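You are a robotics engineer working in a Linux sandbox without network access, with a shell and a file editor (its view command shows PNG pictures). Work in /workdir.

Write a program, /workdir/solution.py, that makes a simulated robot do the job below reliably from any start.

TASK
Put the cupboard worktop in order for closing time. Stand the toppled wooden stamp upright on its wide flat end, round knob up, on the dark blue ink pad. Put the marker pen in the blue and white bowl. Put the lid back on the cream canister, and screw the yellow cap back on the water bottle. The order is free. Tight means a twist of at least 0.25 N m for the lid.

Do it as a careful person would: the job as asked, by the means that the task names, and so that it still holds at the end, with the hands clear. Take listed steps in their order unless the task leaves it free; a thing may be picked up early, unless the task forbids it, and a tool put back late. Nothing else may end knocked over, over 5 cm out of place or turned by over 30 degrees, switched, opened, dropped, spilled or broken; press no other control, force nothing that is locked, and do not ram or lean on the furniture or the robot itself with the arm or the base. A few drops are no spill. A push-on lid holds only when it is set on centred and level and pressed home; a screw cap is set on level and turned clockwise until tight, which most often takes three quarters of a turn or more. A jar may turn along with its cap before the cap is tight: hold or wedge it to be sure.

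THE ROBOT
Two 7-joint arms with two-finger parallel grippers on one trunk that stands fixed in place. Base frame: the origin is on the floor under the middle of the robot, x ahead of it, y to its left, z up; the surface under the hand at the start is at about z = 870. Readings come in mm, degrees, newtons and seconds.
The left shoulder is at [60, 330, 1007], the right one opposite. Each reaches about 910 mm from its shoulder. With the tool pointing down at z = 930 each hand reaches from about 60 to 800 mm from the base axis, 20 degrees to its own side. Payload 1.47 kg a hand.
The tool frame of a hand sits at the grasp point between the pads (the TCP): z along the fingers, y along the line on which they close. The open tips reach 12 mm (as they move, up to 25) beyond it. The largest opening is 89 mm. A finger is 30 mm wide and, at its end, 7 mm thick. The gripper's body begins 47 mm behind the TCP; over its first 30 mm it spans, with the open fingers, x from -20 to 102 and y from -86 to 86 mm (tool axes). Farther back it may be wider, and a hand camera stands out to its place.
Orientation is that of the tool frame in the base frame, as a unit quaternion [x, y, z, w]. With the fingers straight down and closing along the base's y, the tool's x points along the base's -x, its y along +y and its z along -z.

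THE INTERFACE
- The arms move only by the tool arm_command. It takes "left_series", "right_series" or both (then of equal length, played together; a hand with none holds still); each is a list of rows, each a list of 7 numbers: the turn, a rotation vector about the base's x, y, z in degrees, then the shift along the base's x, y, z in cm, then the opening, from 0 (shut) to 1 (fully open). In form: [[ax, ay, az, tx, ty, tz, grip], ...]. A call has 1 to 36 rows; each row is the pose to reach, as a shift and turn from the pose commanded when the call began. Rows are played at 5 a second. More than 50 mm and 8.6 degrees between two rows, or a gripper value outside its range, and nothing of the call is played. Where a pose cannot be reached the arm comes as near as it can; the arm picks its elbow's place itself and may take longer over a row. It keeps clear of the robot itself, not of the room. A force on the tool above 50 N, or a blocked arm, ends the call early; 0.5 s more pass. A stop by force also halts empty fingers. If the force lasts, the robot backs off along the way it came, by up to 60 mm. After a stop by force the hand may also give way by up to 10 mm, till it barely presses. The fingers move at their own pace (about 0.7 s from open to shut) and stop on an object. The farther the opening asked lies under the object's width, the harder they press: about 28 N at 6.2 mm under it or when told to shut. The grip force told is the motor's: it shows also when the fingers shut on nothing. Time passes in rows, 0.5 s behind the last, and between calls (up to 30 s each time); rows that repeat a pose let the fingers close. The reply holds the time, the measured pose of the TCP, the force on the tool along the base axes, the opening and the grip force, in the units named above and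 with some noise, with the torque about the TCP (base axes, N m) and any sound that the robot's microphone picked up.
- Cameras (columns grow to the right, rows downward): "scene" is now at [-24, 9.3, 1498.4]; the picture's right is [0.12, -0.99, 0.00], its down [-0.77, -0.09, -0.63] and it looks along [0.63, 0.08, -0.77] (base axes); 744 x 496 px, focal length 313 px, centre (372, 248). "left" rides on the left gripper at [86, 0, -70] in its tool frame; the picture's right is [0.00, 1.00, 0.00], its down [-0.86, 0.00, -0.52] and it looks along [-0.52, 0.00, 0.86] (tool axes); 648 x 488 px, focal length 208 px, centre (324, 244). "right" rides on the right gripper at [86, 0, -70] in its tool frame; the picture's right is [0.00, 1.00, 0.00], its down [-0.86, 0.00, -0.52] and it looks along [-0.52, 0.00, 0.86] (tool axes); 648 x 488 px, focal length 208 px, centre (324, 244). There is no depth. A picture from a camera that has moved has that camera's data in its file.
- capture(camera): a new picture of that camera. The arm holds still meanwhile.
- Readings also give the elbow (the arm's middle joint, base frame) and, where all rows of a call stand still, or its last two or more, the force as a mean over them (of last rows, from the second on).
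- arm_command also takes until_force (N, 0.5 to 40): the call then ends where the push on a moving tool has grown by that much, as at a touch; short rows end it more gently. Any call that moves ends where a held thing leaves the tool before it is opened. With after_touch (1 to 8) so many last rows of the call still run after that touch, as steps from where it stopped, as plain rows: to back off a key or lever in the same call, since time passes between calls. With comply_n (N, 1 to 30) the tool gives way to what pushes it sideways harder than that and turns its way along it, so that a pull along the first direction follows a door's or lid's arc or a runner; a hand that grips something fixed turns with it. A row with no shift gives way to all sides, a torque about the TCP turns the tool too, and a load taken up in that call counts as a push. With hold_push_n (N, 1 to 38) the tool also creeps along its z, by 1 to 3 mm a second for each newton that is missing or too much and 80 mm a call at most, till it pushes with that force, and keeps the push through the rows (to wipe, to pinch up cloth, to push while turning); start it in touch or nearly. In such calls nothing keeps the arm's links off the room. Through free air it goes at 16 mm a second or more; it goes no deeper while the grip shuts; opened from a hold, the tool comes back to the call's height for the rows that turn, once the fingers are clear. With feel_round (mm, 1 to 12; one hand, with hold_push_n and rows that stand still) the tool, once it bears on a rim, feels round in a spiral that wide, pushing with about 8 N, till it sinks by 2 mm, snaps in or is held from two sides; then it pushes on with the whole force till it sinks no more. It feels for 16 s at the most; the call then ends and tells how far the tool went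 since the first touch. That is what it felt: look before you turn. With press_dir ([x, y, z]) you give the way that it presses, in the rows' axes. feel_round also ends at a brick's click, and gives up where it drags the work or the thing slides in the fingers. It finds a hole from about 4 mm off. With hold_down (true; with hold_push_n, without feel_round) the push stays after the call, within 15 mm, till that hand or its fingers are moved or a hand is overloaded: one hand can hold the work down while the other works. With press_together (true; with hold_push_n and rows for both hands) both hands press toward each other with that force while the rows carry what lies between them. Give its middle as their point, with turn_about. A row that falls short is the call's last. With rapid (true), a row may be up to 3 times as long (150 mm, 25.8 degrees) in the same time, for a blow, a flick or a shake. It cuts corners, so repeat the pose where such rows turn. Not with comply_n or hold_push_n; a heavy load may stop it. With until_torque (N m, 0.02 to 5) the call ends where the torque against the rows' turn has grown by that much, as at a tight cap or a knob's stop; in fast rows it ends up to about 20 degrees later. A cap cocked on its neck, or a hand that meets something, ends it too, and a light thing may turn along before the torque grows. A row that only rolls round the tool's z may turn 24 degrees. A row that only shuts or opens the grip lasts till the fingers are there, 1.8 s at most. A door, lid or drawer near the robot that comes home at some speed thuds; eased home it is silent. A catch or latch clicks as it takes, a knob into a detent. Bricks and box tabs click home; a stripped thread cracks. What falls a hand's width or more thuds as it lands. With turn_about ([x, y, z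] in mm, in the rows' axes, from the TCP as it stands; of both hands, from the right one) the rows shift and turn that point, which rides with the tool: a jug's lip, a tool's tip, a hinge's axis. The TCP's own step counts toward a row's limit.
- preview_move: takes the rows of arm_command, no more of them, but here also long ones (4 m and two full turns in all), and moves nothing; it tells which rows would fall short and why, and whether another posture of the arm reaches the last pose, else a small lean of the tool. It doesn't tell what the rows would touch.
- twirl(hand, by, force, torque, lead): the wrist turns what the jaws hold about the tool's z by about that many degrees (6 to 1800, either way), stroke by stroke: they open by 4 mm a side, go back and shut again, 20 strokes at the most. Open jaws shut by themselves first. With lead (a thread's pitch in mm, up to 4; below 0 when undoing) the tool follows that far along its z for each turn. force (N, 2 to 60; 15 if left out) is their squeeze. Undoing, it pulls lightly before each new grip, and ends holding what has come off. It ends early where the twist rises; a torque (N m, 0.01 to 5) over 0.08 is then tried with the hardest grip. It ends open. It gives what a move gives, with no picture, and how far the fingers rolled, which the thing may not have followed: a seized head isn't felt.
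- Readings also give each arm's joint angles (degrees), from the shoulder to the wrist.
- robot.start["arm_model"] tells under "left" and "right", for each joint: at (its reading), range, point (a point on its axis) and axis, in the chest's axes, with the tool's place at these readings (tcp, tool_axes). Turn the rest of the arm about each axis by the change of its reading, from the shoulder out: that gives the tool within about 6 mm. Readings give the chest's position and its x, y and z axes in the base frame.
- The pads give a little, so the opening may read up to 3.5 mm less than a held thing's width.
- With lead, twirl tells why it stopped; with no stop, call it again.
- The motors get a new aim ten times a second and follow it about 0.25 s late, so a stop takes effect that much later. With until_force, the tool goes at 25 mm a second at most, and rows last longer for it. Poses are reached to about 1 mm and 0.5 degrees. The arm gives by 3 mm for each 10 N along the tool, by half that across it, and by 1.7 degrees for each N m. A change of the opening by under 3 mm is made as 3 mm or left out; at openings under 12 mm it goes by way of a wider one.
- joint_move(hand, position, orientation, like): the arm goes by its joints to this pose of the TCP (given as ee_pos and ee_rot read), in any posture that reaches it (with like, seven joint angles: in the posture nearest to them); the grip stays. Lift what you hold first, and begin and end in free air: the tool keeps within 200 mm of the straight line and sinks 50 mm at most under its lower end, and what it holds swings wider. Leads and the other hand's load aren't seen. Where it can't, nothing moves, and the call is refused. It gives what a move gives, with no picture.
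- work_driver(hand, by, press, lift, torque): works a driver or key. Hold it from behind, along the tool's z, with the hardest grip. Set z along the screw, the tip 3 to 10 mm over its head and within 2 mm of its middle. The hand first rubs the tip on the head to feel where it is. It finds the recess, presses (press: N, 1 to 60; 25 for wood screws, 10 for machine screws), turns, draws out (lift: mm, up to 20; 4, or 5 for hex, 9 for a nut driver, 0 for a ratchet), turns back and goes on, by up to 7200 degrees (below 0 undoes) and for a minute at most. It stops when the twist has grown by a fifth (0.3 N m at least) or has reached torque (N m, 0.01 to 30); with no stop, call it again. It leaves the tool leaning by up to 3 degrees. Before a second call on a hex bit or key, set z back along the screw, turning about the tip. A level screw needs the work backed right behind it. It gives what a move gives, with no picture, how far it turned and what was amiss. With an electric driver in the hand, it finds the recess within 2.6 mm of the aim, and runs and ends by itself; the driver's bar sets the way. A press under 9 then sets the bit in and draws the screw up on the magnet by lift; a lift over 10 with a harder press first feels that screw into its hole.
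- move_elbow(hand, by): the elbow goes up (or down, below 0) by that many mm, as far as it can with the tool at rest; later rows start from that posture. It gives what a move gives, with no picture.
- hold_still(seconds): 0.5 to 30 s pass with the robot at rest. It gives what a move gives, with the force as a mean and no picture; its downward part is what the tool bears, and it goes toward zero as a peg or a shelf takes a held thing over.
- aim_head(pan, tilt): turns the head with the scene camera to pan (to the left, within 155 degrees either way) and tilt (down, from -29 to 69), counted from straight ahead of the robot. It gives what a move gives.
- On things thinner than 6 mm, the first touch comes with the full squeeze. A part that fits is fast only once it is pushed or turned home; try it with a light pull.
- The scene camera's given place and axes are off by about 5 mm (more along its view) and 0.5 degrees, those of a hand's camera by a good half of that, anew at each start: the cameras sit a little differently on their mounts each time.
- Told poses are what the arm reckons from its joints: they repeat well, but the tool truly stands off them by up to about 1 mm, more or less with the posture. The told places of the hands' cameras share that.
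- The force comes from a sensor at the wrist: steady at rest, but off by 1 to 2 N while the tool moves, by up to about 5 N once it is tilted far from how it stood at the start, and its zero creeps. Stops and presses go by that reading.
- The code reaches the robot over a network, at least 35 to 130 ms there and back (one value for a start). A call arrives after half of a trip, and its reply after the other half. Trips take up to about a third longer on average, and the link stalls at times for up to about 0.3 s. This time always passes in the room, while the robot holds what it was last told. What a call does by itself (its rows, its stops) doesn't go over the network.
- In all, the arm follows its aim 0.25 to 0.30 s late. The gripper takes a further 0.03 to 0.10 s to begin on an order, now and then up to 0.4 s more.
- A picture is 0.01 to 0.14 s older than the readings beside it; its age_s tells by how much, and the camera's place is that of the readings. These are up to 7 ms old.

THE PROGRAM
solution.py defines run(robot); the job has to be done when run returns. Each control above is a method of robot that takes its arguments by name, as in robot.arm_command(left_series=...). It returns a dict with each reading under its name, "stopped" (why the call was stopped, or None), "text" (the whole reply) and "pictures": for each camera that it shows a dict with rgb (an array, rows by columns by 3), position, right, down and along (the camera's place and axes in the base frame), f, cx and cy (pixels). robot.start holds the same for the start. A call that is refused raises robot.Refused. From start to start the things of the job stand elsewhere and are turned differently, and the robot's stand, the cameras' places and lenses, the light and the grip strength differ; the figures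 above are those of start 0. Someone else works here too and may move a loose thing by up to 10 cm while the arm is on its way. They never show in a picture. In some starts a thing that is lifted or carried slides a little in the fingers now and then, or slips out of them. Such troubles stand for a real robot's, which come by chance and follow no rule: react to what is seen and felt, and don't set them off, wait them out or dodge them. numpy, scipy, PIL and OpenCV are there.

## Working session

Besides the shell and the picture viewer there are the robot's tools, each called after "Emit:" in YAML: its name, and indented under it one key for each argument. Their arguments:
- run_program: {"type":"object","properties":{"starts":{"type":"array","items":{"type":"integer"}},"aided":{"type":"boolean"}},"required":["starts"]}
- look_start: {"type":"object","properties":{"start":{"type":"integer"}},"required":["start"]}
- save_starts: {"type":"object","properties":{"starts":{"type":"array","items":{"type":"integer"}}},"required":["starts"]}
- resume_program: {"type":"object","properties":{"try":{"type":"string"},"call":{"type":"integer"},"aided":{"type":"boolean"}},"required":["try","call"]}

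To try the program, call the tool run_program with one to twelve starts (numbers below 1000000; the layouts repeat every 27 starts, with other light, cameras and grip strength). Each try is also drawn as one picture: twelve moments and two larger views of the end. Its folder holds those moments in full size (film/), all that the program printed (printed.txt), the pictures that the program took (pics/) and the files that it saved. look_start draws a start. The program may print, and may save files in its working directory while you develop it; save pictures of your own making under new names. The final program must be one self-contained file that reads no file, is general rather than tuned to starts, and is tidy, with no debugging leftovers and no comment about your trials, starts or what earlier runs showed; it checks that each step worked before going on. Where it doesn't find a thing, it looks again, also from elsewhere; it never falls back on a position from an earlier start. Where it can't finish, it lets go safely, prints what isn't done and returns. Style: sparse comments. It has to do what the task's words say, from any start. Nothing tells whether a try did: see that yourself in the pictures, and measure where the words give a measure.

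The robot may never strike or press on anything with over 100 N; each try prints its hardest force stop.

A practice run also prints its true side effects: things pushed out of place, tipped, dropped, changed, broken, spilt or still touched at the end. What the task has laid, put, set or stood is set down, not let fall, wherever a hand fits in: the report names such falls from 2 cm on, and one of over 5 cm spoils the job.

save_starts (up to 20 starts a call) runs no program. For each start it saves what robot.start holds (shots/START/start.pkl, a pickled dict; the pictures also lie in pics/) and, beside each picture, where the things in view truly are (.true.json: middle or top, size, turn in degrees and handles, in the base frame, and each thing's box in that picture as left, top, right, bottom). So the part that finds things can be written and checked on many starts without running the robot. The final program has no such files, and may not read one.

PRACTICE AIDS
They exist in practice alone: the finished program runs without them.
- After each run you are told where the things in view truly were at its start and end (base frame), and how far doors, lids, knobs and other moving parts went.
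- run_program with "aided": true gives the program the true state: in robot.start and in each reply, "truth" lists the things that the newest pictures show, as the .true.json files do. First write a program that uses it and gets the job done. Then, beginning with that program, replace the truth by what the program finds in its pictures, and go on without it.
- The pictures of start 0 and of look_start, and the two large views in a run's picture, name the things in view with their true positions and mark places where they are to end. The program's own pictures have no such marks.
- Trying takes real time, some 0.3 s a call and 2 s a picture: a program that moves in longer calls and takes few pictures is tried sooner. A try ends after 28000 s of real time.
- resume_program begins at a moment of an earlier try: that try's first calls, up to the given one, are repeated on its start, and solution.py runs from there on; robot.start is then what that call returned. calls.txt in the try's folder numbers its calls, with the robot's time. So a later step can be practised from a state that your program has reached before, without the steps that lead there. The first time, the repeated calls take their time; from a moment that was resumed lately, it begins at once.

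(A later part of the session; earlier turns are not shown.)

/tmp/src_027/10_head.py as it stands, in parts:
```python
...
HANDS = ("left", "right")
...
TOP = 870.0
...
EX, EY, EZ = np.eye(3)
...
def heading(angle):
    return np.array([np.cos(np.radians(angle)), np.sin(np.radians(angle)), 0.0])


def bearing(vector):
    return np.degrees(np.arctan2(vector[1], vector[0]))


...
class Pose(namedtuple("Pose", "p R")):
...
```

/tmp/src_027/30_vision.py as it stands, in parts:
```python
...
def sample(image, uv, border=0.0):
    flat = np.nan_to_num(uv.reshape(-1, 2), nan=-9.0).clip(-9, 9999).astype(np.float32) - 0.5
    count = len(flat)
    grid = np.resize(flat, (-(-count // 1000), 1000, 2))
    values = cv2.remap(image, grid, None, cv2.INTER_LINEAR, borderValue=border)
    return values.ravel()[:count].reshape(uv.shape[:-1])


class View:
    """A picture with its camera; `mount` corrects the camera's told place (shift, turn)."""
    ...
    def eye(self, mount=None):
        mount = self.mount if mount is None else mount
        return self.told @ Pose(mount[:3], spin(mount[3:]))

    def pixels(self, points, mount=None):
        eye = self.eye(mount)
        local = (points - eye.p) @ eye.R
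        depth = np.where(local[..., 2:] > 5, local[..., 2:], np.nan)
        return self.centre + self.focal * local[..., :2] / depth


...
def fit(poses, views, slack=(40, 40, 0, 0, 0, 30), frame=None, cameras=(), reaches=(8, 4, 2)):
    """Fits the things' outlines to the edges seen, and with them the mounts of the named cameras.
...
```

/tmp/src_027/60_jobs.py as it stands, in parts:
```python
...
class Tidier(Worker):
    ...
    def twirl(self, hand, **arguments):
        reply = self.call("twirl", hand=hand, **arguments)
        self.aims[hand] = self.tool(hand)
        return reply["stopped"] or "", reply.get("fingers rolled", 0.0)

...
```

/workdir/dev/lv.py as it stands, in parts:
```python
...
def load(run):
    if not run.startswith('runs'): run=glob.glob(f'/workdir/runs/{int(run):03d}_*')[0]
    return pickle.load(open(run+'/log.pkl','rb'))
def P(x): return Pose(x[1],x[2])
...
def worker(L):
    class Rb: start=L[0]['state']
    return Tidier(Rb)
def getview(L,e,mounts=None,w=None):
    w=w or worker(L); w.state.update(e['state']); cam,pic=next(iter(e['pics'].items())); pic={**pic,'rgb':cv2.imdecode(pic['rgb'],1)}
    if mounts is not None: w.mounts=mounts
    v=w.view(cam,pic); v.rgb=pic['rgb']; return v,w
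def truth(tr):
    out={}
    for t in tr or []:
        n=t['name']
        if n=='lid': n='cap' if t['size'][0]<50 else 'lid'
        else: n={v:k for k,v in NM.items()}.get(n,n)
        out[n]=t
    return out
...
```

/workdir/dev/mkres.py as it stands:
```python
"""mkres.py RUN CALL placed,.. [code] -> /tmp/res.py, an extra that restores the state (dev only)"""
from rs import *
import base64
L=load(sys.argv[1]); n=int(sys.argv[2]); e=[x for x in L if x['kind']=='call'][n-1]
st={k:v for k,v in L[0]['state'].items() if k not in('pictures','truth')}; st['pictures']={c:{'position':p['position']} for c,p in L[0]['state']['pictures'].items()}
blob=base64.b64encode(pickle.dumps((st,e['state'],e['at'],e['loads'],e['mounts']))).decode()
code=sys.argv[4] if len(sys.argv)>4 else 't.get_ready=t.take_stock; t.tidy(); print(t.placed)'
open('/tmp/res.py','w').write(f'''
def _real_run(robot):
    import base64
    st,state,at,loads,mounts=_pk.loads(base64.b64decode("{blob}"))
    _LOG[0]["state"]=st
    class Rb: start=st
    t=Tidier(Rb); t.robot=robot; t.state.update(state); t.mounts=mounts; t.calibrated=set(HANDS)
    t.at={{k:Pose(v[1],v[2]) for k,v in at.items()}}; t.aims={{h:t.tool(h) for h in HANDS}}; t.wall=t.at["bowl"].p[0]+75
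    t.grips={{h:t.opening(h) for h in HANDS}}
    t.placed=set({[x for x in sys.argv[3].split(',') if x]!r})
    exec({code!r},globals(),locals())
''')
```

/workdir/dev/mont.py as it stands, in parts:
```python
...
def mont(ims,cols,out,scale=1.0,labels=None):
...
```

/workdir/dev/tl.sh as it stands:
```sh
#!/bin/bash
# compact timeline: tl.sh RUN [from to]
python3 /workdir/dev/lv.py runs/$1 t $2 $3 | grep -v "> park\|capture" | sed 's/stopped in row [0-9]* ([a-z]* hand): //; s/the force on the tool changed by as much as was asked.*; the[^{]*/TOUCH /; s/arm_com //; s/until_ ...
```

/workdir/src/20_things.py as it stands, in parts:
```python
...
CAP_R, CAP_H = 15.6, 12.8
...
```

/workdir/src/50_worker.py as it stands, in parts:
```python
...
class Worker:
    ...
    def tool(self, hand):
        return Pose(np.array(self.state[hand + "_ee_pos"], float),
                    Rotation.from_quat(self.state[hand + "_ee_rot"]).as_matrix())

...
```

View /workdir/runs/027_start110/film.png

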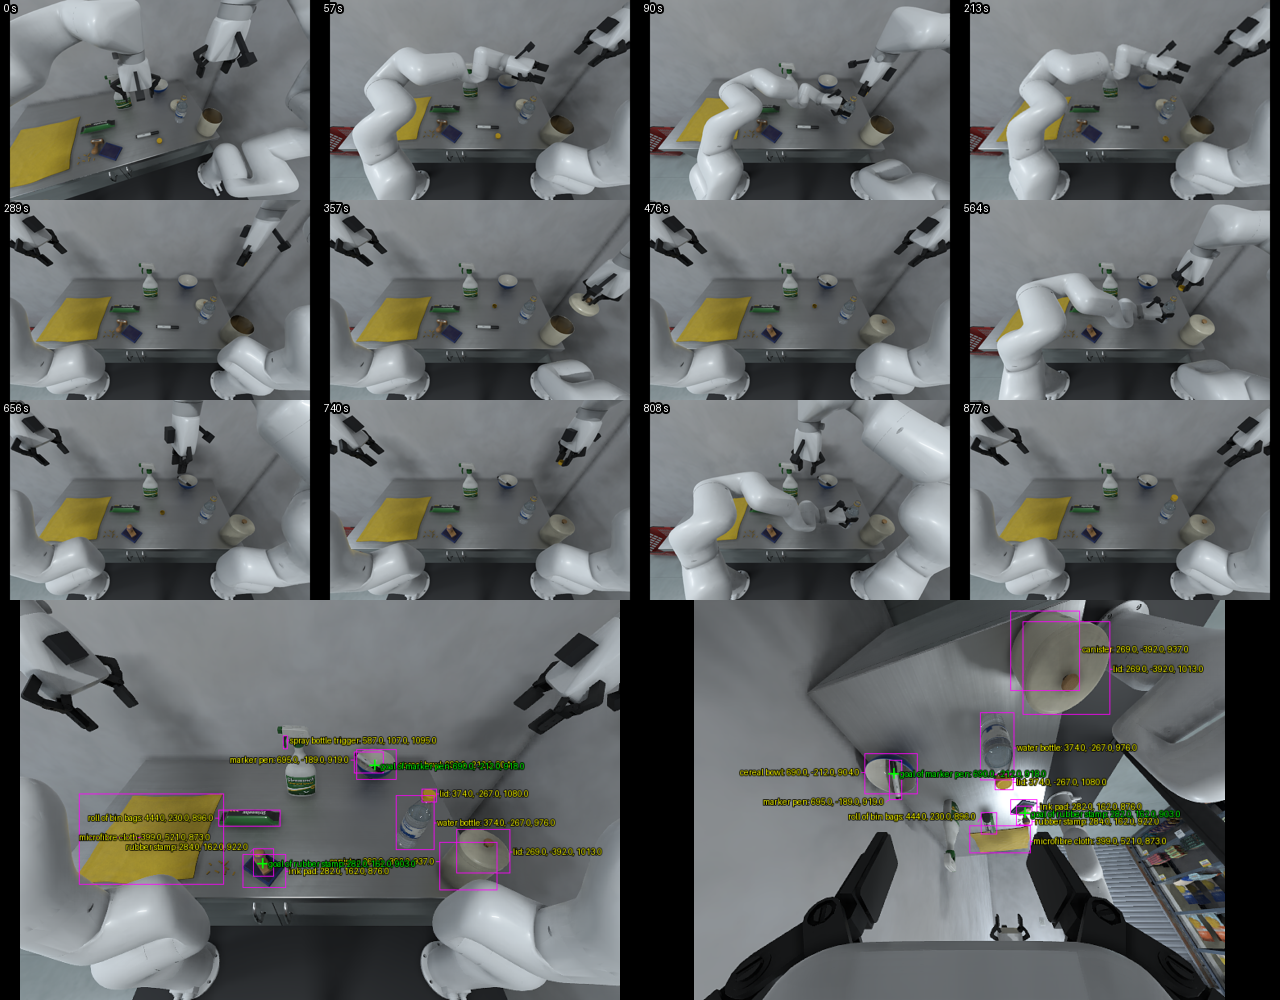

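```bash
cd /workdir && cat > /tmp/z.py <<'P'
import sys,os,json; sys.path.insert(0,'/workdir/dev')
from rs import *
import PIL.Image as I
d='runs/027_start110/pics/'; ims=[];tags=[]
for f in ('043_right','048_right','054_right','105_right','110_right','116_right'):
    im=np.array(I.open(d+f+'.png').convert('RGB')); ims.append(cv2.resize(im[130:400,180:470],None,fx=2,fy=2,interpolation=cv2.INTER_CUBIC)); tags.append(f); print(f,json.load(open(d+f+'.json'))['position'])
mont(ims,3,'/tmp/m.png',0.8,tags)
P
python3 /tmp/z.py; ls runs/027_start110/film
```

```text
043_right [354.6, -101.0, 1031.8]
048_right [354.8, -100.3, 1002.6]
054_right [417.1, -222.2, 1222.4]
105_right [311.8, -312.9, 1031.9]
110_right [310.6, -311.9, 1001.9]
116_right [331.0, -310.0, 1222.5]
00_0s.png
01_57s.png
02_90s.png
03_213s.png
04_289s.png
05_357s.png
06_476s.png
07_564s.png
08_656s.png
09_740s.png
10_808s.png
11_877s.png
```

View /tmp/m.png

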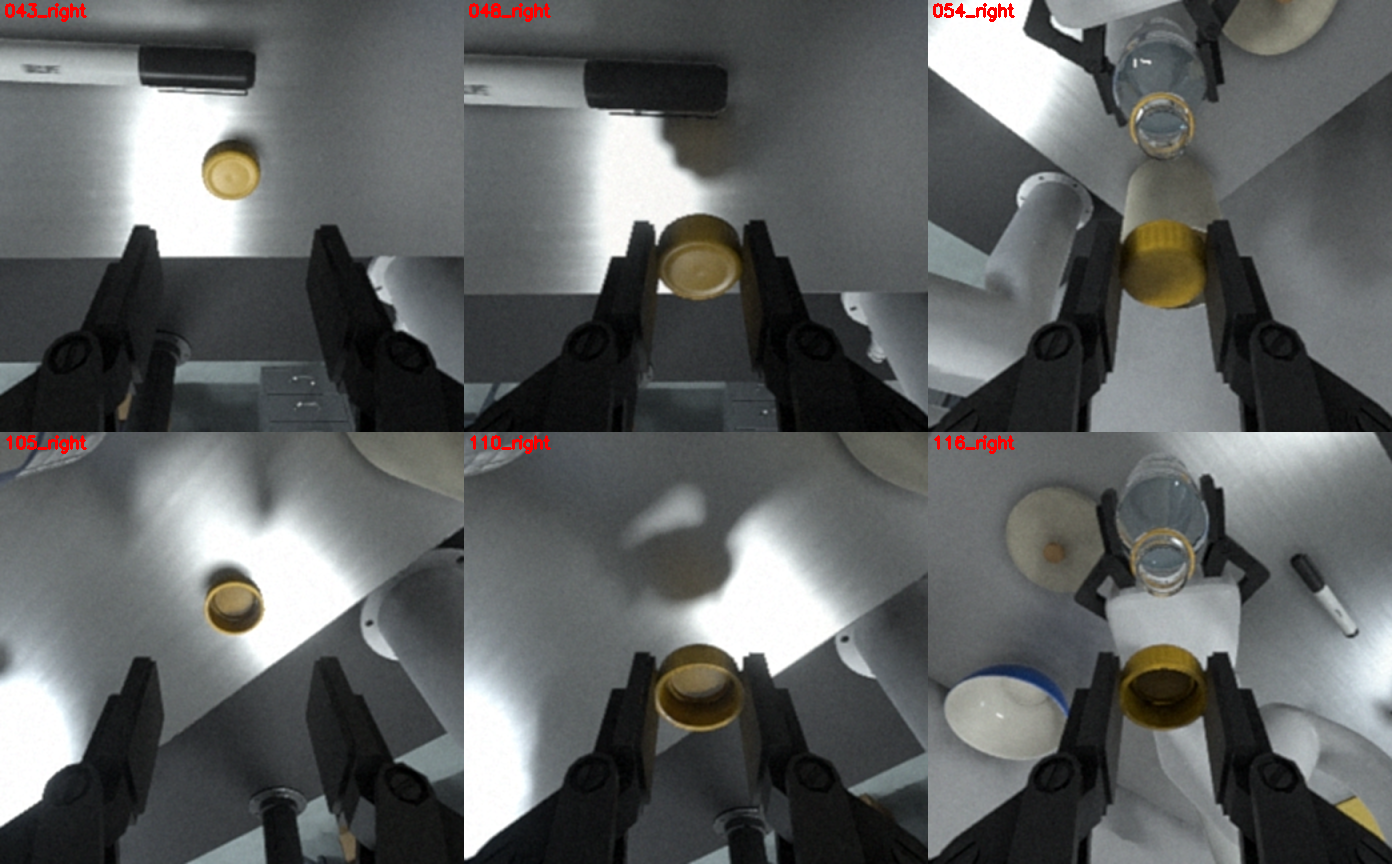

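```bash
cd /workdir && sed -i 's/t.calibrated=set(HANDS)/t.sightings=dict.fromkeys(HANDS,1)/' dev/mkres.py && cat > solution.py <<'P'
import numpy as np, pickle
from PIL import Image
def show(r):
    print({k:v for k,v in r.items() if k in('left_ee_pos','right_ee_pos','right_force','right_wrist_torque','right_opening','left_opening','left_force','stopped','fingers rolled','heard','right_ee_rot')})
    for t in r.get('truth') or []:
        if t['name'] in('lid','water bottle') and t['size'][0]<70: print('   ',{k:v for k,v in t.items() if k!='box'})
def run(robot):
    show(robot.start)
    show(robot.capture(camera='right')); show(robot.capture(camera='left')); show(robot.capture(camera='scene'))
    for i in range(4):
        r=robot.twirl(hand='right',by=200,force=15,torque=0.35,lead=3); show(r); print(r['text'][:300])
        show(robot.capture(camera='right'))
P
sed -n 40,50p runs/027_start110/calls.txt
```

```text
40 87.2 s arm_command
41 89.7 s arm_command
42 89.8 s capture
43 89.8 s capture
44 89.9 s capture
45 92.6 s arm_command
46 95.5 s arm_command
47 149.2 s twirl
48 159.5 s twirl
49 160.4 s arm_command
50 162.8 s arm_command
```

Emit:
resume_program:
  try: "runs/027_start110"
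  call: 46
  aided: true

```text
start 110: the program ran to its end; ended at 155 s after 11 calls; force stops 0; side effects: water is still touched; picture: runs/029_start110/film.png
truly, at the start (base frame, mm): rubber stamp middle [321.0, 235.0, 886.0], turned 80.0 degrees; ink pad middle [282.0, 162.0, 876.0], turned -122.0 degrees; water bottle middle [375.0, -265.0, 976.0], turned -163.0 degrees; canister middle [268.0, -393.0, 937.0], turned -39.0 degrees; marker pen middle [321.0, -43.0, 879.0], turned -92.0 degrees; cereal bowl middle [690.0, -212.0, 904.0], turned -20.0 degrees; spray bottle trigger middle [587.0, 107.0, 1095.0], turned to -0.0 degrees (shut 0.0, open 20.0); lid middle [267.0, -100.0, 876.0], turned 90.0 degrees; spray bottle middle [587.0, 71.0, 1005.0], turned -90.0 degrees; roll of bin bags middle [444.0, 230.0, 896.0], turned 90.0 degrees; lid middle [487.0, -300.0, 892.0], turned 90.0 degrees; sev crumb middle [268.0, 269.0, 872.0], turned -178.0 degrees; sev crumb middle [295.0, 274.0, 872.0], turned 146.0 degrees
truly, at the end (base frame, mm): rubber stamp middle [321.0, 235.0, 886.0], turned 80.0 degrees; ink pad middle [282.0, 162.0, 876.0], turned -122.0 degrees; water bottle middle [375.0, -265.0, 976.0], turned -164.0 degrees; canister middle [268.0, -393.0, 937.0], turned -39.0 degrees; marker pen middle [321.0, -43.0, 879.0], turned -92.0 degrees; cereal bowl middle [690.0, -212.0, 904.0], turned -20.0 degrees; lid middle [371.0, -265.0, 1084.0], turned 69.0 degrees; lid middle [487.0, -300.0, 892.0], turned 90.0 degrees; spray bottle middle [587.0, 71.0, 1005.0], turned -90.0 degrees; spray bottle trigger middle [587.0, 107.0, 1095.0], turned to -0.0 degrees (shut 0.0, open 20.0)
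truly, parts that move: spray bottle trigger turns from 0 (shut) to 20 (open) degrees: -0 at the start, -0 to -0 on the way, -0 at the end; right store cupboard door turns from 0 (shut) to 108 (open) degrees: 0 at the start, 0 to 0 on the way, 0 at the end
], 'yaw': 112.0, 'tilt': 32, 'foot_top_z': [1067.0, 1101.0]}
{'stopped': None, 'left_ee_pos': [373.6, -266.0, 982.3], 'left_force': [-0.7, 0.4, 0.4], 'left_opening': 58.9, 'right_ee_pos': [372.6, -263.3, 1105.5], 'right_ee_rot': [0.129, 0.992, 0.001, 0.002], 'right_force': [0.3, 0.0, 0.4], 'right_wrist_torque': [0.01, 0.05, -0.01], 'right_opening': 50.5, 'fingers rolled': 200.0}
    {'name': 'water bottle', 'centre': [374.0, -265.0, 977.0], 'size': [64.0, 64.0, 213.0], 'yaw': -164.0, 'tilt': 0, 'foot_top_z': [870.0, 1083.0]}
    {'name': 'lid', 'centre': [378.0, -263.0, 1084.0], 'size': [32.0, 32.0, 13.0], 'yaw': -88.0, 'tilt': 29, 'foot_top_z': [1067.0, 1100.0]}
time: 138.7
left_ee_pos: [373.6, -266.0, 982.3]
left_ee_rot: [-0.354, 0.612, -0.354, -0.612]
left_force: [-0.7, 0.4, 0.4]
left_mean force: [-0.4, 0.14, 0.38]
left_wrist_torque: [0.07, -0.03, 0.03]
left_opening: 58.9
left_finger_force: 27.2
left_joint angles: [42.0, 37.6, 0.5, 94.7, 98.3, 80.6, -132.
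{'stopped': None}
    {'name': 'water bottle', 'centre': [374.0, -265.0, 977.0], 'size': [64.0, 64.0, 213.0], 'yaw': -164.0, 'tilt': 0, 'foot_top_z': [870.0, 1083.0]}
    {'name': 'lid', 'centre': [378.0, -263.0, 1084.0], 'size': [32.0, 32.0, 13.0], 'yaw': -88.0, 'tilt': 29, 'foot_top_z': [1067.0, 1100.0]}
{'stopped': None, 'left_ee_pos': [373.9, -265.8, 982.3], 'left_force': [0.2, 0.0, 0.2], 'left_opening': 58.9, 'right_ee_pos': [376.1, -268.8, 1106.7], 'right_ee_rot': [0.298, 0.955, 0.001, 0.002], 'right_force': [0.4, -0.3, -0.1], 'right_wrist_torque': [0.05, 0.07, -0.01], 'right_opening': 49.9, 'fingers rolled': 200.0}
    {'name': 'water bottle', 'centre': [375.0, -265.0, 976.0], 'size': [64.0, 64.0, 213.0], 'yaw': -164.0, 'tilt': 0, 'foot_top_z': [870.0, 1083.0]}
    {'name': 'lid', 'centre': [371.0, -265.0, 1084.0], 'size': [32.0, 32.0, 13.0], 'yaw': 69.0, 'tilt': 27, 'foot_top_z': [1068.0, 1099.0]}
time: 155.1
left_ee_pos: [373.9, -265.8, 982.3]
left_ee_rot: [0.354, -0.612, 0.354, 0.612]
left_force: [0.2, 0.0, 0.2]
left_mean force: [-0.35, 0.23, 0.43]
left_wrist_torque: [-0.01, 0.01, -0.03]
left_opening: 58.9
left_finger_force: 28.0
left_joint angles: [41.9, 37.6, 0.6, 94.7, 98.3, 80.7, -133.0
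{'stopped': None}
    {'name': 'water bottle', 'centre': [375.0, -265.0, 976.0], 'size': [64.0, 64.0, 213.0], 'yaw': -164.0, 'tilt': 0, 'foot_top_z': [870.0, 1083.0]}
    {'name': 'lid', 'centre': [371.0, -265.0, 1084.0], 'size': [32.0, 32.0, 13.0], 'yaw': 69.0, 'tilt': 27, 'foot_top_z': [1068.0, 1099.0]}
```

```bash
cd /workdir && grep -v "^left_\|^time" runs/029_start110/printed.txt | cut -c1-420 | head -24; ls runs/029_start110/pics; cat > /tmp/z.py <<'P'
import sys,os,json; sys.path.insert(0,'/workdir/dev')
from rs import *
import PIL.Image as I
ims=[];tags=[]
for f in sorted(glob.glob('runs/029_start110/pics/*.png')):
    if 'scene' in f: continue
    im=np.array(I.open(f).convert('RGB')); ims.append(cv2.resize(im[130:400,180:470],None,fx=2,fy=2,interpolation=cv2.INTER_CUBIC)); tags.append(f[-14:])
mont(ims[:9],3,'/tmp/m.png',0.7,tags)
P
python3 /tmp/z.py
```

```text
{'stopped': "stopped in row 12 (right hand): the force on the tool changed by as much as was asked; the commanded pose now lies on the row's line, as far along as the tool got", 'left_ee_pos': [373.8, -265.9, 982.3], 'left_force': [0.3, 0.3, 0.3], 'left_opening': 58.9, 'right_ee_pos': [375.9, -262.7, 1104.5], 'right_ee_rot': [0.924, 0.383, 0.001, 0.002], 'right_force': [0.1, -0.2, 0.8], 'right_wrist_torque': [0.03, 0
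    {'name': 'water bottle', 'centre': [375.0, -265.0, 976.0], 'size': [64.0, 64.0, 213.0], 'yaw': -164.0, 'tilt': 0, 'foot_top_z': [870.0, 1083.0]}
    {'name': 'lid', 'centre': [375.0, -263.0, 1089.0], 'size': [32.0, 32.0, 13.0], 'yaw': 147.0, 'tilt': 1, 'foot_top_z': [1083.0, 1096.0]}
{'stopped': None}
    {'name': 'water bottle', 'centre': [375.0, -265.0, 976.0], 'size': [64.0, 64.0, 213.0], 'yaw': -164.0, 'tilt': 0, 'foot_top_z': [870.0, 1083.0]}
    {'name': 'lid', 'centre': [375.0, -263.0, 1089.0], 'size': [32.0, 32.0, 13.0], 'yaw': 147.0, 'tilt': 1, 'foot_top_z': [1083.0, 1096.0]}
{'stopped': None}
    {'name': 'water bottle', 'centre': [375.0, -265.0, 976.0], 'size': [64.0, 64.0, 213.0], 'yaw': -164.0, 'tilt': 0, 'foot_top_z': [870.0, 1083.0]}
    {'name': 'lid', 'centre': [375.0, -263.0, 1089.0], 'size': [32.0, 32.0, 13.0], 'yaw': 147.0, 'tilt': 1, 'foot_top_z': [1083.0, 1096.0]}
{'stopped': None}
    {'name': 'water bottle', 'centre': [375.0, -265.0, 976.0], 'size': [64.0, 64.0, 213.0], 'yaw': -164.0, 'tilt': 0, 'foot_top_z': [870.0, 1083.0]}
    {'name': 'lid', 'centre': [375.0, -263.0, 1089.0], 'size': [32.0, 32.0, 13.0], 'yaw': 147.0, 'tilt': 1, 'foot_top_z': [1083.0, 1096.0]}
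{'stopped': None, 'left_ee_pos': [373.8, -265.9, 982.3], 'left_force': [-0.1, -0.2, 0.0], 'left_opening': 58.9, 'right_ee_pos': [374.9, -262.3, 1103.6], 'right_ee_rot': [-0.215, 0.977, -0.001, -0.001], 'right_force': [0.6, 0.1, 0.1], 'right_wrist_torque': [0.0, 0.09, 0.0], 'right_opening': 47.3, 'fingers rolled': 200.0}
    {'name': 'water bottle', 'centre': [374.0, -265.0, 976.0], 'size': [64.0, 64.0, 213.0], 'yaw': -164.0, 'tilt': 0, 'foot_top_z': [870.0, 1083.0]}
    {'name': 'lid', 'centre': [376.0, -260.0, 1084.0], 'size': [32.0, 32.0, 13.0], 'yaw': -47.0, 'tilt': 35, 'foot_top_z': [1066.0, 1101.0]}
{'stopped': None}
    {'name': 'water bottle', 'centre': [374.0, -265.0, 976.0], 'size': [64.0, 64.0, 213.0], 'yaw': -164.0, 'tilt': 0, 'foot_top_z': [870.0, 1083.0]}
    {'name': 'lid', 'centre': [376.0, -260.0, 1084.0], 'size': [32.0, 32.0, 13.0], 'yaw': -47.0, 'tilt': 35, 'foot_top_z': [1066.0, 1101.0]}
{'stopped': None, 'left_ee_pos': [373.9, -265.9, 982.3], 'left_force': [0.4, 0.1, 0.4], 'left_opening': 58.9, 'right_ee_pos': [376.5, -268.0, 1105.1], 'right_ee_rot': [-0.045, 0.999, 0.003, -0.001], 'right_force': [0.5, -0.2, 0.0], 'right_wrist_torque': [0.04, 0.07, -0.01], 'right_opening': 49.6, 'fingers rolled': 200.0}
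    {'name': 'water bottle', 'centre': [375.0, -265.0, 976.0], 'size': [64.0, 64.0, 213.0], 'yaw': -164.0, 'tilt': 0, 'foot_top_z': [870.0, 1083.0]}
    {'name': 'lid', 'centre': [372.0, -269.0, 1084.0], 'size': [32.0, 32.0, 13.0], 'yaw': 112.0, 'tilt': 32, 'foot_top_z': [1067.0, 1101.0]}
{'stopped': None}
    {'name': 'water bottle', 'centre': [375.0, -265.0, 976.0], 'size': [64.0, 64.0, 213.0], 'yaw': -164.0, 'tilt': 0, 'foot_top_z': [870.0, 1083.0]}
    {'name': 'lid', 'centre': [372.0, -269.0, 1084.0], 'size': [32.0, 32.0, 13.0], 'yaw': 112.0, 'tilt': 32, 'foot_top_z': [1067.0, 1101.0]}
060_right.json
060_right.png
061_left.json
061_left.png
062_scene.json
062_scene.png
065_right.json
065_right.png
068_right.json
068_right.png
071_right.json
071_right.png
074_right.json
074_right.png
```

View /tmp/m.png

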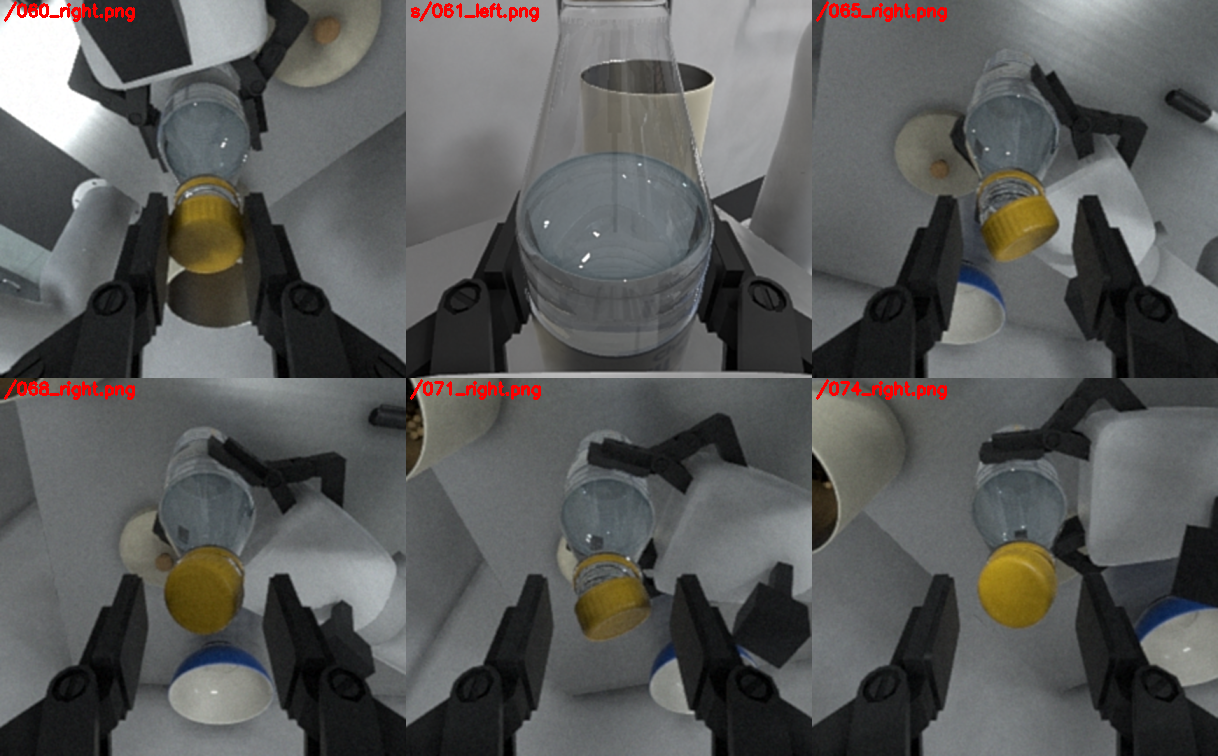

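```bash
cd /workdir && cat > dev/cc.py <<'P'
import sys,os; sys.path.insert(0,'/workdir/dev')
from rs import *
rows=[]
for run in sorted(glob.glob('runs/0*')):
    if not os.path.exists(run+'/log.pkl') or int(run.split('/')[-1][:3])<int(sys.argv[1]): continue
    L=load(run)
    for i,e in enumerate(L):
        if e['kind']=='in' and e['fn']=='screw_cap':
            h=e['args'][0]; calls=[]
            for x in L[i:]:
                if x['kind']=='call': calls.append(x)
                if x['kind']=='out' and x['fn']=='screw_cap': break
            k=next((j for j,c in enumerate(calls) if c['args'].get('until_force')==4),None)
            if k is None or h not in calls[k]['loads']: continue
            c=calls[k-1]; T=truth(c['reply'].get('truth'))
            if 'cap' not in T or 'bottle' not in T: continue
            before=P(calls[0]['at']['bottle']).p; after=P(c['at']['bottle']).p
            s=c['state']; tool=Pose(np.array(s[h+'_ee_pos']),Rotation.from_quat(s[h+'_ee_rot']).as_matrix()); cap=(tool@P(c['loads'][h][2]))
            d=(np.array(T['cap']['centre'])-T['bottle']['centre'])[:2]; s2=calls[k]['state']; T2=truth(calls[k]['reply']['truth'])
            hgt=s2[h+'_ee_pos'][2]-(tool.p[2]-cap.p[2])-TOP
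            felt=any('feel_round' in x['args'] for x in calls); rolled=[x['reply'].get('fingers rolled') for x in calls if x['control']=='twirl']
            ax=tool.R[:2,:2].T
            print(run[5:].ljust(13),h[0],'true off',ax@d,'after-before',ax@(after-before)[:2],'aim err',ax@(cap.p-after)[:2],'height %.1f true %.0f'%(hgt,T2['cap']['centre'][2]-6.5-TOP),'FELT' if felt else '',rolled)
            rows.append([*(ax@d),*(ax@(after-before)[:2]),*(ax@(cap.p-after)[:2])])
r=np.array(rows); print('mean',r.mean(0).round(2).tolist())
for wgt in (0,0.25,0.5,0.75,1): e=r[:,:2]-(1-wgt)*r[:,2:4]; print(wgt,np.sqrt((e**2).mean(0)).round(2).tolist(),e.mean(0).round(2).tolist())
P
python3 dev/cc.py 20
```

```text
020_start1    l true off [0. 0.] after-before [14.   1.3] aim err [0.1 0.3] height 205.0 true 206  [249.0, -421.0]
020_start1    l true off [-0.3  1. ] after-before [14.8  1.1] aim err [0.2 0.7] height 205.7 true 206  [249.0, -420.0]
020_start13   l true off [ 1.4 -0.4] after-before [9.4 2.4] aim err [-0.7  0. ] height 209.9 true 214 FELT [244.0, -391.0]
020_start13   l true off [ 1.4 -0.4] after-before [11.5  2.4] aim err [0.2 0.3] height 209.1 true 214  [388.0, -351.0]
020_start24   l true off [0. 0.] after-before [ 5.9 -1.8] aim err [0.1 0.2] height 205.8 true 206  [239.0]
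020_start26   r true off [-0.3 -1. ] after-before [ 2. -1.] aim err [-0.2  0.1] height 203.9 true 206  [258.0]
020_start8    r true off [ 1.9 -0.5] after-before [ 2.2 -1.9] aim err [ 0.1 -0.2] height 209.8 true 214 FELT [257.0]
021_start1    l true off [-0.9 -0.5] after-before [-0.2 -1. ] aim err [ 0.5 -0.3] height 206.2 true 206  [259.0]
021_start11   l true off [-1.2  0.7] after-before [-1.1  0.3] aim err [-0.5  0.2] height 212.6 true 212 FELT [251.0]
021_start12   l true off [1.4 0.4] after-before [1.1 0.5] aim err [0.4 0.1] height 212.6 true 212 FELT [256.0]
021_start13   l true off [0.4 1.4] after-before [1.4 0.7] aim err [0.3 0.4] height 206.0 true 206  [244.0]
021_start14   l true off [-1.4  0. ] after-before [-1.7 -0.8] aim err [-0.2  0.1] height 206.3 true 206  [243.0]
021_start4    l true off [ 0.3 -1. ] after-before [2.3 0.8] aim err [-0.3 -0.5] height 206.3 true 206  [234.0]
021_start6    l true off [-1.2  0.7] after-before [-0.9  0.2] aim err [-0.5  0.2] height 213.0 true 214 FELT [251.0]
021_start7    l true off [-1.4  0.4] after-before [-2.2 -2.4] aim err [-0.3  0. ] height 206.7 true 206  [243.0]
026_start10   l true off [-1.4  0.4] after-before [-0.4  0.8] aim err [-0.1  0.1] height 206.4 true 206  [242.0]
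026_start15   r true off [0. 0.] after-before [0.4 0.3] aim err [0.1 0.2] height 206.2 true 206  [263.0]
026_start16   l true off [0. 0.] after-before [0.1 0.2] aim err [0.2 0. ] height 206.7 true 206  [252.0]
026_start17   l true off [-1.  0.] after-before [-1.2  0.1] aim err [-0.1  0.1] height 212.8 true 212 FELT [265.0]
026_start18   l true off [0. 0.] after-before [0.3 0.3] aim err [ 0.1 -0. ] height 206.1 true 206  [264.0]
026_start19   r true off [0.5 0.9] after-before [ 0.  -0.8] aim err [0.2 0.4] height 205.8 true 206  [263.0]
026_start20   l true off [ 0.7 -0.7] after-before [-0.4 -0.6] aim err [ 0.1 -0.2] height 210.0 true 214 FELT [243.0]
026_start22   l true off [-1.4  0.4] after-before [-1.9  0.3] aim err [-0.4  0.6] height 212.4 true 212 FELT [259.0]
026_start23   l true off [-1.4  0.4] after-before [-1.3 -0. ] aim err [-0.1  0.1] height 206.4 true 206  [253.0]
026_start25   l true off [-0.3  1. ] after-before [-1.7  0.3] aim err [ 0.2 -0.2] height 204.8 true 206  [240.0]
026_start5    l true off [-1.4  0.4] after-before [-2.   0.1] aim err [0.5 0.3] height 206.1 true 206  [259.0]
026_start9    l true off [0. 0.] after-before [-0.6 -0.4] aim err [ 0.3 -0. ] height 206.0 true 206  [260.0]
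028_start101  l true off [0. 0.] after-before [-1.4 -0.7] aim err [-0.2  0. ] height 204.0 true 206  [243.0]
028_start107  r true off [4.3 3.2] after-before [3.7 2.9] aim err [-0.1  0.5] height 214.4 true 214 FELT [260.0]
028_start108  l true off [0.5 0.9] after-before [-1.1  0.9] aim err [0.1 0. ] height 206.1 true 206  [263.0]
028_start110  r true off [-0.7 -0.7] after-before [1.2 0. ] aim err [-0.1 -0. ] height 206.2 true 206  [234.0]
mean [-0.04, 0.22, 1.69, 0.14, -0.01, 0.12]
0 [4.58, 1.14] [-1.73, 0.07]
0.25 [3.42, 0.94] [-1.31, 0.11]
0.5 [2.31, 0.8] [-0.89, 0.15]
0.75 [1.39, 0.76] [-0.47, 0.18]
1 [1.22, 0.82] [-0.04, 0.22]
```

```bash
cd /workdir && python3 dev/cc.py 21 | tail -6; dev/tl.sh 026_start20 | grep -A12 "> screw_cap"; dev/tl.sh 026_start17 | grep -A14 "> screw_cap";  dev/tl.sh 021_start7 | grep -B32 "> screw_cap" | grep -i "bottle"
```

```text
mean [-0.23, 0.33, -0.31, 0.08, 0.0, 0.09]
0 [0.93, 0.86] [0.08, 0.25]
0.25 [0.81, 0.77] [0.0, 0.27]
0.5 [0.84, 0.74] [-0.07, 0.29]
0.75 [1.01, 0.78] [-0.15, 0.31]
1 [1.26, 0.88] [-0.23, 0.33]
   > screw_cap left
   > approach left bottle
 41 t  95.1 l [353.1 0.5 1152.8] F[-0.4 0.0 0.0] op31.2   
 42 t  99.2 l [442.1 55.0 1152.2] F[-0.3 -0.1 0.1] op31.2   
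      load [-1.6  0.1 26.3] [-23.4 178.5  -0.2] cap [ 440.9   56.1 1132.5] err [-1.1  1.1 -2.5] lean 0.2 1
      located bottle [460.7  37.1 976.5] err [-0.3  1.1  0.5]
 46 t 102.5 l [462.2 36.2 1121.4] F[-0.4 0.2 0.0] op31.2 uf=5  
 47 t 105.4 l [462.1 36.1 1106.3] F[-0.2 0.1 0.6] op31.2 uf=4 TOUCH 
 48 t 113.1 l [460.4 38.4 1100.2] F[-0.3 -0.9 0.8] op31.2 hold_push_n=8 feel_round=4 it sank and bears again or is held from two sides; the com {'the 
 49 t 114.8 l [460.3 38.4 1100.2] F[-0.1 -0.7 3.2] op31.2 hold_push_n=2  
 50 t 141.3 twirl l [460.2 38.3 1096.8] F[-0.4 0.2 0.4] op46.3 by=900 the twist at the wrist rose to the torque asked for {'fingers rolled': 243.0 'st
 51 t 142.4 l [460.2 38.4 1096.8] F[-0.4 0.1 0.4] op46.3   
 52 t 144.7 l [460.4 38.8 1131.9] F[-0.5 0.3 -0.1] op46.3 uf=12  
   > screw_cap left
   > approach left bottle
 40 t  93.7 l [344.3 -121.8 1152.2] F[0.1 0.4 -0.3] op31.2   
 41 t  96.0 l [386.2 49.0 1152.4] F[0.0 0.4 -0.4] op31.2   
      load [ 0.4  0.1 27.3] [-178.3  -23.8    0.4] cap [ 386.7   48.9 1131.7] err [ 0.7 -0.1  0.7] lean 0.5 0
      located bottle [410.4  48.8 976.5] err [-0.6 -0.2  0.5]
 45 t  98.8 l [409.8 48.8 1122.0] F[-0.1 0.2 -0.3] op31.2 uf=5  
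 46 t 101.3 l [409.9 48.5 1110.1] F[-0.2 0.1 0.5] op31.2 uf=4 TOUCH 
 47 t 119.2 l [411.5 48.5 1103.5] F[0.5 0.3 6.9] op31.2 hold_push_n=8 feel_round=4  {'the left tool went since the first touch': [0.9 -0.3 -0.3]}
 48 t 120.8 l [411.2 48.7 1103.6] F[0.5 0.5 2.2] op31.2 hold_push_n=2  
 49 t 147.5 twirl l [410.9 48.7 1100.5] F[-0.4 0.0 -0.5] op47.3 by=900 the twist at the wrist rose to the torque asked for {'fingers rolled': 265.0 's
 50 t 148.6 l [410.9 48.7 1100.5] F[-0.2 -0.1 -0.4] op47.3   
 51 t 150.8 l [410.9 48.8 1135.8] F[-0.2 0.2 -0.4] op47.3 uf=12  
 52 t 152.5 l [378.6 74.2 1270.4] F[-0.1 0.0 -0.7] op47.3   
 53 t 156.5 l [420.2 420.7 1269.8] F[-0.3 -0.2 -0.4] op88.9   
       bottle [606.8 111.9 976.5] err [-2.2  1.9  0.5]
   > cap_bottle
   > approach right bottle
      located bottle [606.7 105.1 976.5] err [-2.3 -4.9  0.5]
   > confirm right bottle 6
      located bottle [605.7 108.7 976.5] err [-3.3 -1.3  0.5]
   > close_on right bottle 60.0
```

```bash
cd /workdir && cat > dev/hollow.py <<'P'
import sys,os,json; sys.path.insert(0,'/workdir/dev')
from rs import *
import PIL.Image as I
def feat(v,cap):
    far=bearing(cap.p-v.told.p); out=[]
    arcs=np.array([[heading(far+a)*r+EZ*CAP_H for a in range(-60,61,15)] for r in np.arange(4,16,0.5)])+cap.p
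    shine=(1-sample(v.layers['black'],v.pixels(arcs))/2).mean(1)
    return shine
rows=[]; ims=[];tags=[]
for run in sorted(glob.glob('runs/0*')):
    if not os.path.exists(run+'/log.pkl') or int(run.split('/')[-1][:3])<20: continue
    L=load(run); n=0
    if 'f' not in L[0]['state'].get('pictures',{}).get('left',{}): pass
    for i,e in enumerate(L):
        if e['kind']=='call':
            n+=1
            if e['pics']: c=e;k=n
        if e['kind']=='out' and e['fn']=='measure_load' and e['args'][0] in e['loads'] and e['loads'][e['args'][0]][1]=='cap':
            h=e['args'][0]; v,w=getview(L,c,e['mounts']) if 0 else (None,None)
            w=worker(L); w.sightings=dict.fromkeys(HANDS,1); v,w=getview(L,c,e['mounts'],w); cap=w.tool(h)@P(e['loads'][h][2])
            t=truth(c['reply'].get('truth')).get('cap',{})
            rows.append((run[5:],k,t.get('tilt',-1),cap.p[2],feat(v,cap)))
L=load('runs/028_start110'); w=worker(L); mounts=[e for e in L if 'mounts' in e][-1]['mounts']
for f in sorted(glob.glob('runs/027_start110/pics/*_right.png')):
    j=json.load(open(f[:-4]+'.json')); z=j['position'][2]
    if not (abs(z-1002)<2 or abs(z-1222)<2): continue
    v=View('right',{**j,'rgb':np.array(I.open(f).convert('RGB'))},mounts['right']); ax=np.array([j['right'],j['down'],j['along']]).T
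    R=ax@np.array([[0,1,0],[-.8575,0,-.5145],[-.5145,0,.8575]]); tool=Pose(np.array(j['position'])-R@[86,0,-70],R)
    p,q=fit({'cap':Pose(tool(EZ*27),np.eye(3))},[v],(2,2,1,0,0,0))
    if q['cap']>0.3: rows.append(('027',f[-13:-10],-1,p['cap'].p[2],feat(v,p['cap'])))
def ratio(s): return s[8:17].min()/s[17:23].max()
rows.sort(key=lambda r:ratio(r[4])); print(len(rows))
for r in rows[:22]+rows[-2:]: print(r[0],r[1],r[2],'z %.0f'%r[3],'%.2f'%ratio(r[4]),(r[4][::2]*100).astype(int))
P
python3 dev/hollow.py
```

```text
112
027 114 -1 z 1125 0.18 [ 10  12  14  17  20  21  23  27  38  59  86 109]
027 116 -1 z 1125 0.18 [ 12  13  15  18  20  22  24  27  39  60  87 110]
027 298 -1 z 905 0.24 [ 18  20  23  24  27  29  31  32  45  84 116 105]
027 372 -1 z 1125 0.27 [12 14 16 19 21 23 25 28 39 56 70 80]
027 110 -1 z 905 0.30 [ 27  31  34  36  37  37  45  80 119 121 101  85]
027 354 -1 z 905 0.30 [ 33  35  39  42  45  48  51  59  86 126 145 150]
026_start17 39 0 z 905 0.43 [ 50  50  50  50  49  49  48  48  51  69 100 112]
021_start4 47 0 z 1125 0.45 [ 57  57  57  56  56  56  56  57  57  60  88 124]
020_start26 39 0 z 903 0.47 [ 49  50  51  52  53  53  53  51  50  52  69 107]
027 434 -1 z 1125 0.50 [ 59  58  57  57  57  57  57  57  57  62  86 113]
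027 432 -1 z 1125 0.51 [ 58  58  58  58  58  58  58  58  58  63  87 114]
025_start13 110 0 z 905 0.57 [ 64  64  64  63  62  61  61  60  60  67  91 106]
025_start13 83 0 z 905 0.57 [ 66  65  64  64  63  62  61  60  61  67  90 107]
026_start19 39 0 z 905 0.59 [ 61  62  62  62  62  62  63  64  66  75  93 104]
020_start8 39 0 z 903 0.61 [ 91  95  98 100 101 101  97  89  84  89 111 138]
027 301 -1 z 1125 0.61 [33 35 40 43 43 45 47 49 55 63 66 70]
027 303 -1 z 1125 0.62 [33 35 39 42 43 46 48 49 55 63 66 71]
026_start9 44 0 z 1124 0.62 [ 87  90  93  96  99 100  94  86  84  98 120 135]
020_start11 252 0 z 902 0.62 [103 107 110 112 114 113 105  94  90 100 126 146]
021_start11 253 1 z 904 0.63 [107 110 112 112 110 103  95  94 107 130 139 147]
026_start23 39 0 z 905 0.64 [59 58 56 55 55 54 54 53 52 56 68 82]
020_start11 81 0 z 902 0.64 [103 108 111 113 115 114 107  96  91 100 125 143]
027 048 -1 z 906 1.02 [114 112 111 114 128 139 141 129 116 109  97  82]
026_start17 44 0 z 1125 1.04 [133 129 126 125 128 140 141 133 134 110  89  85]
```

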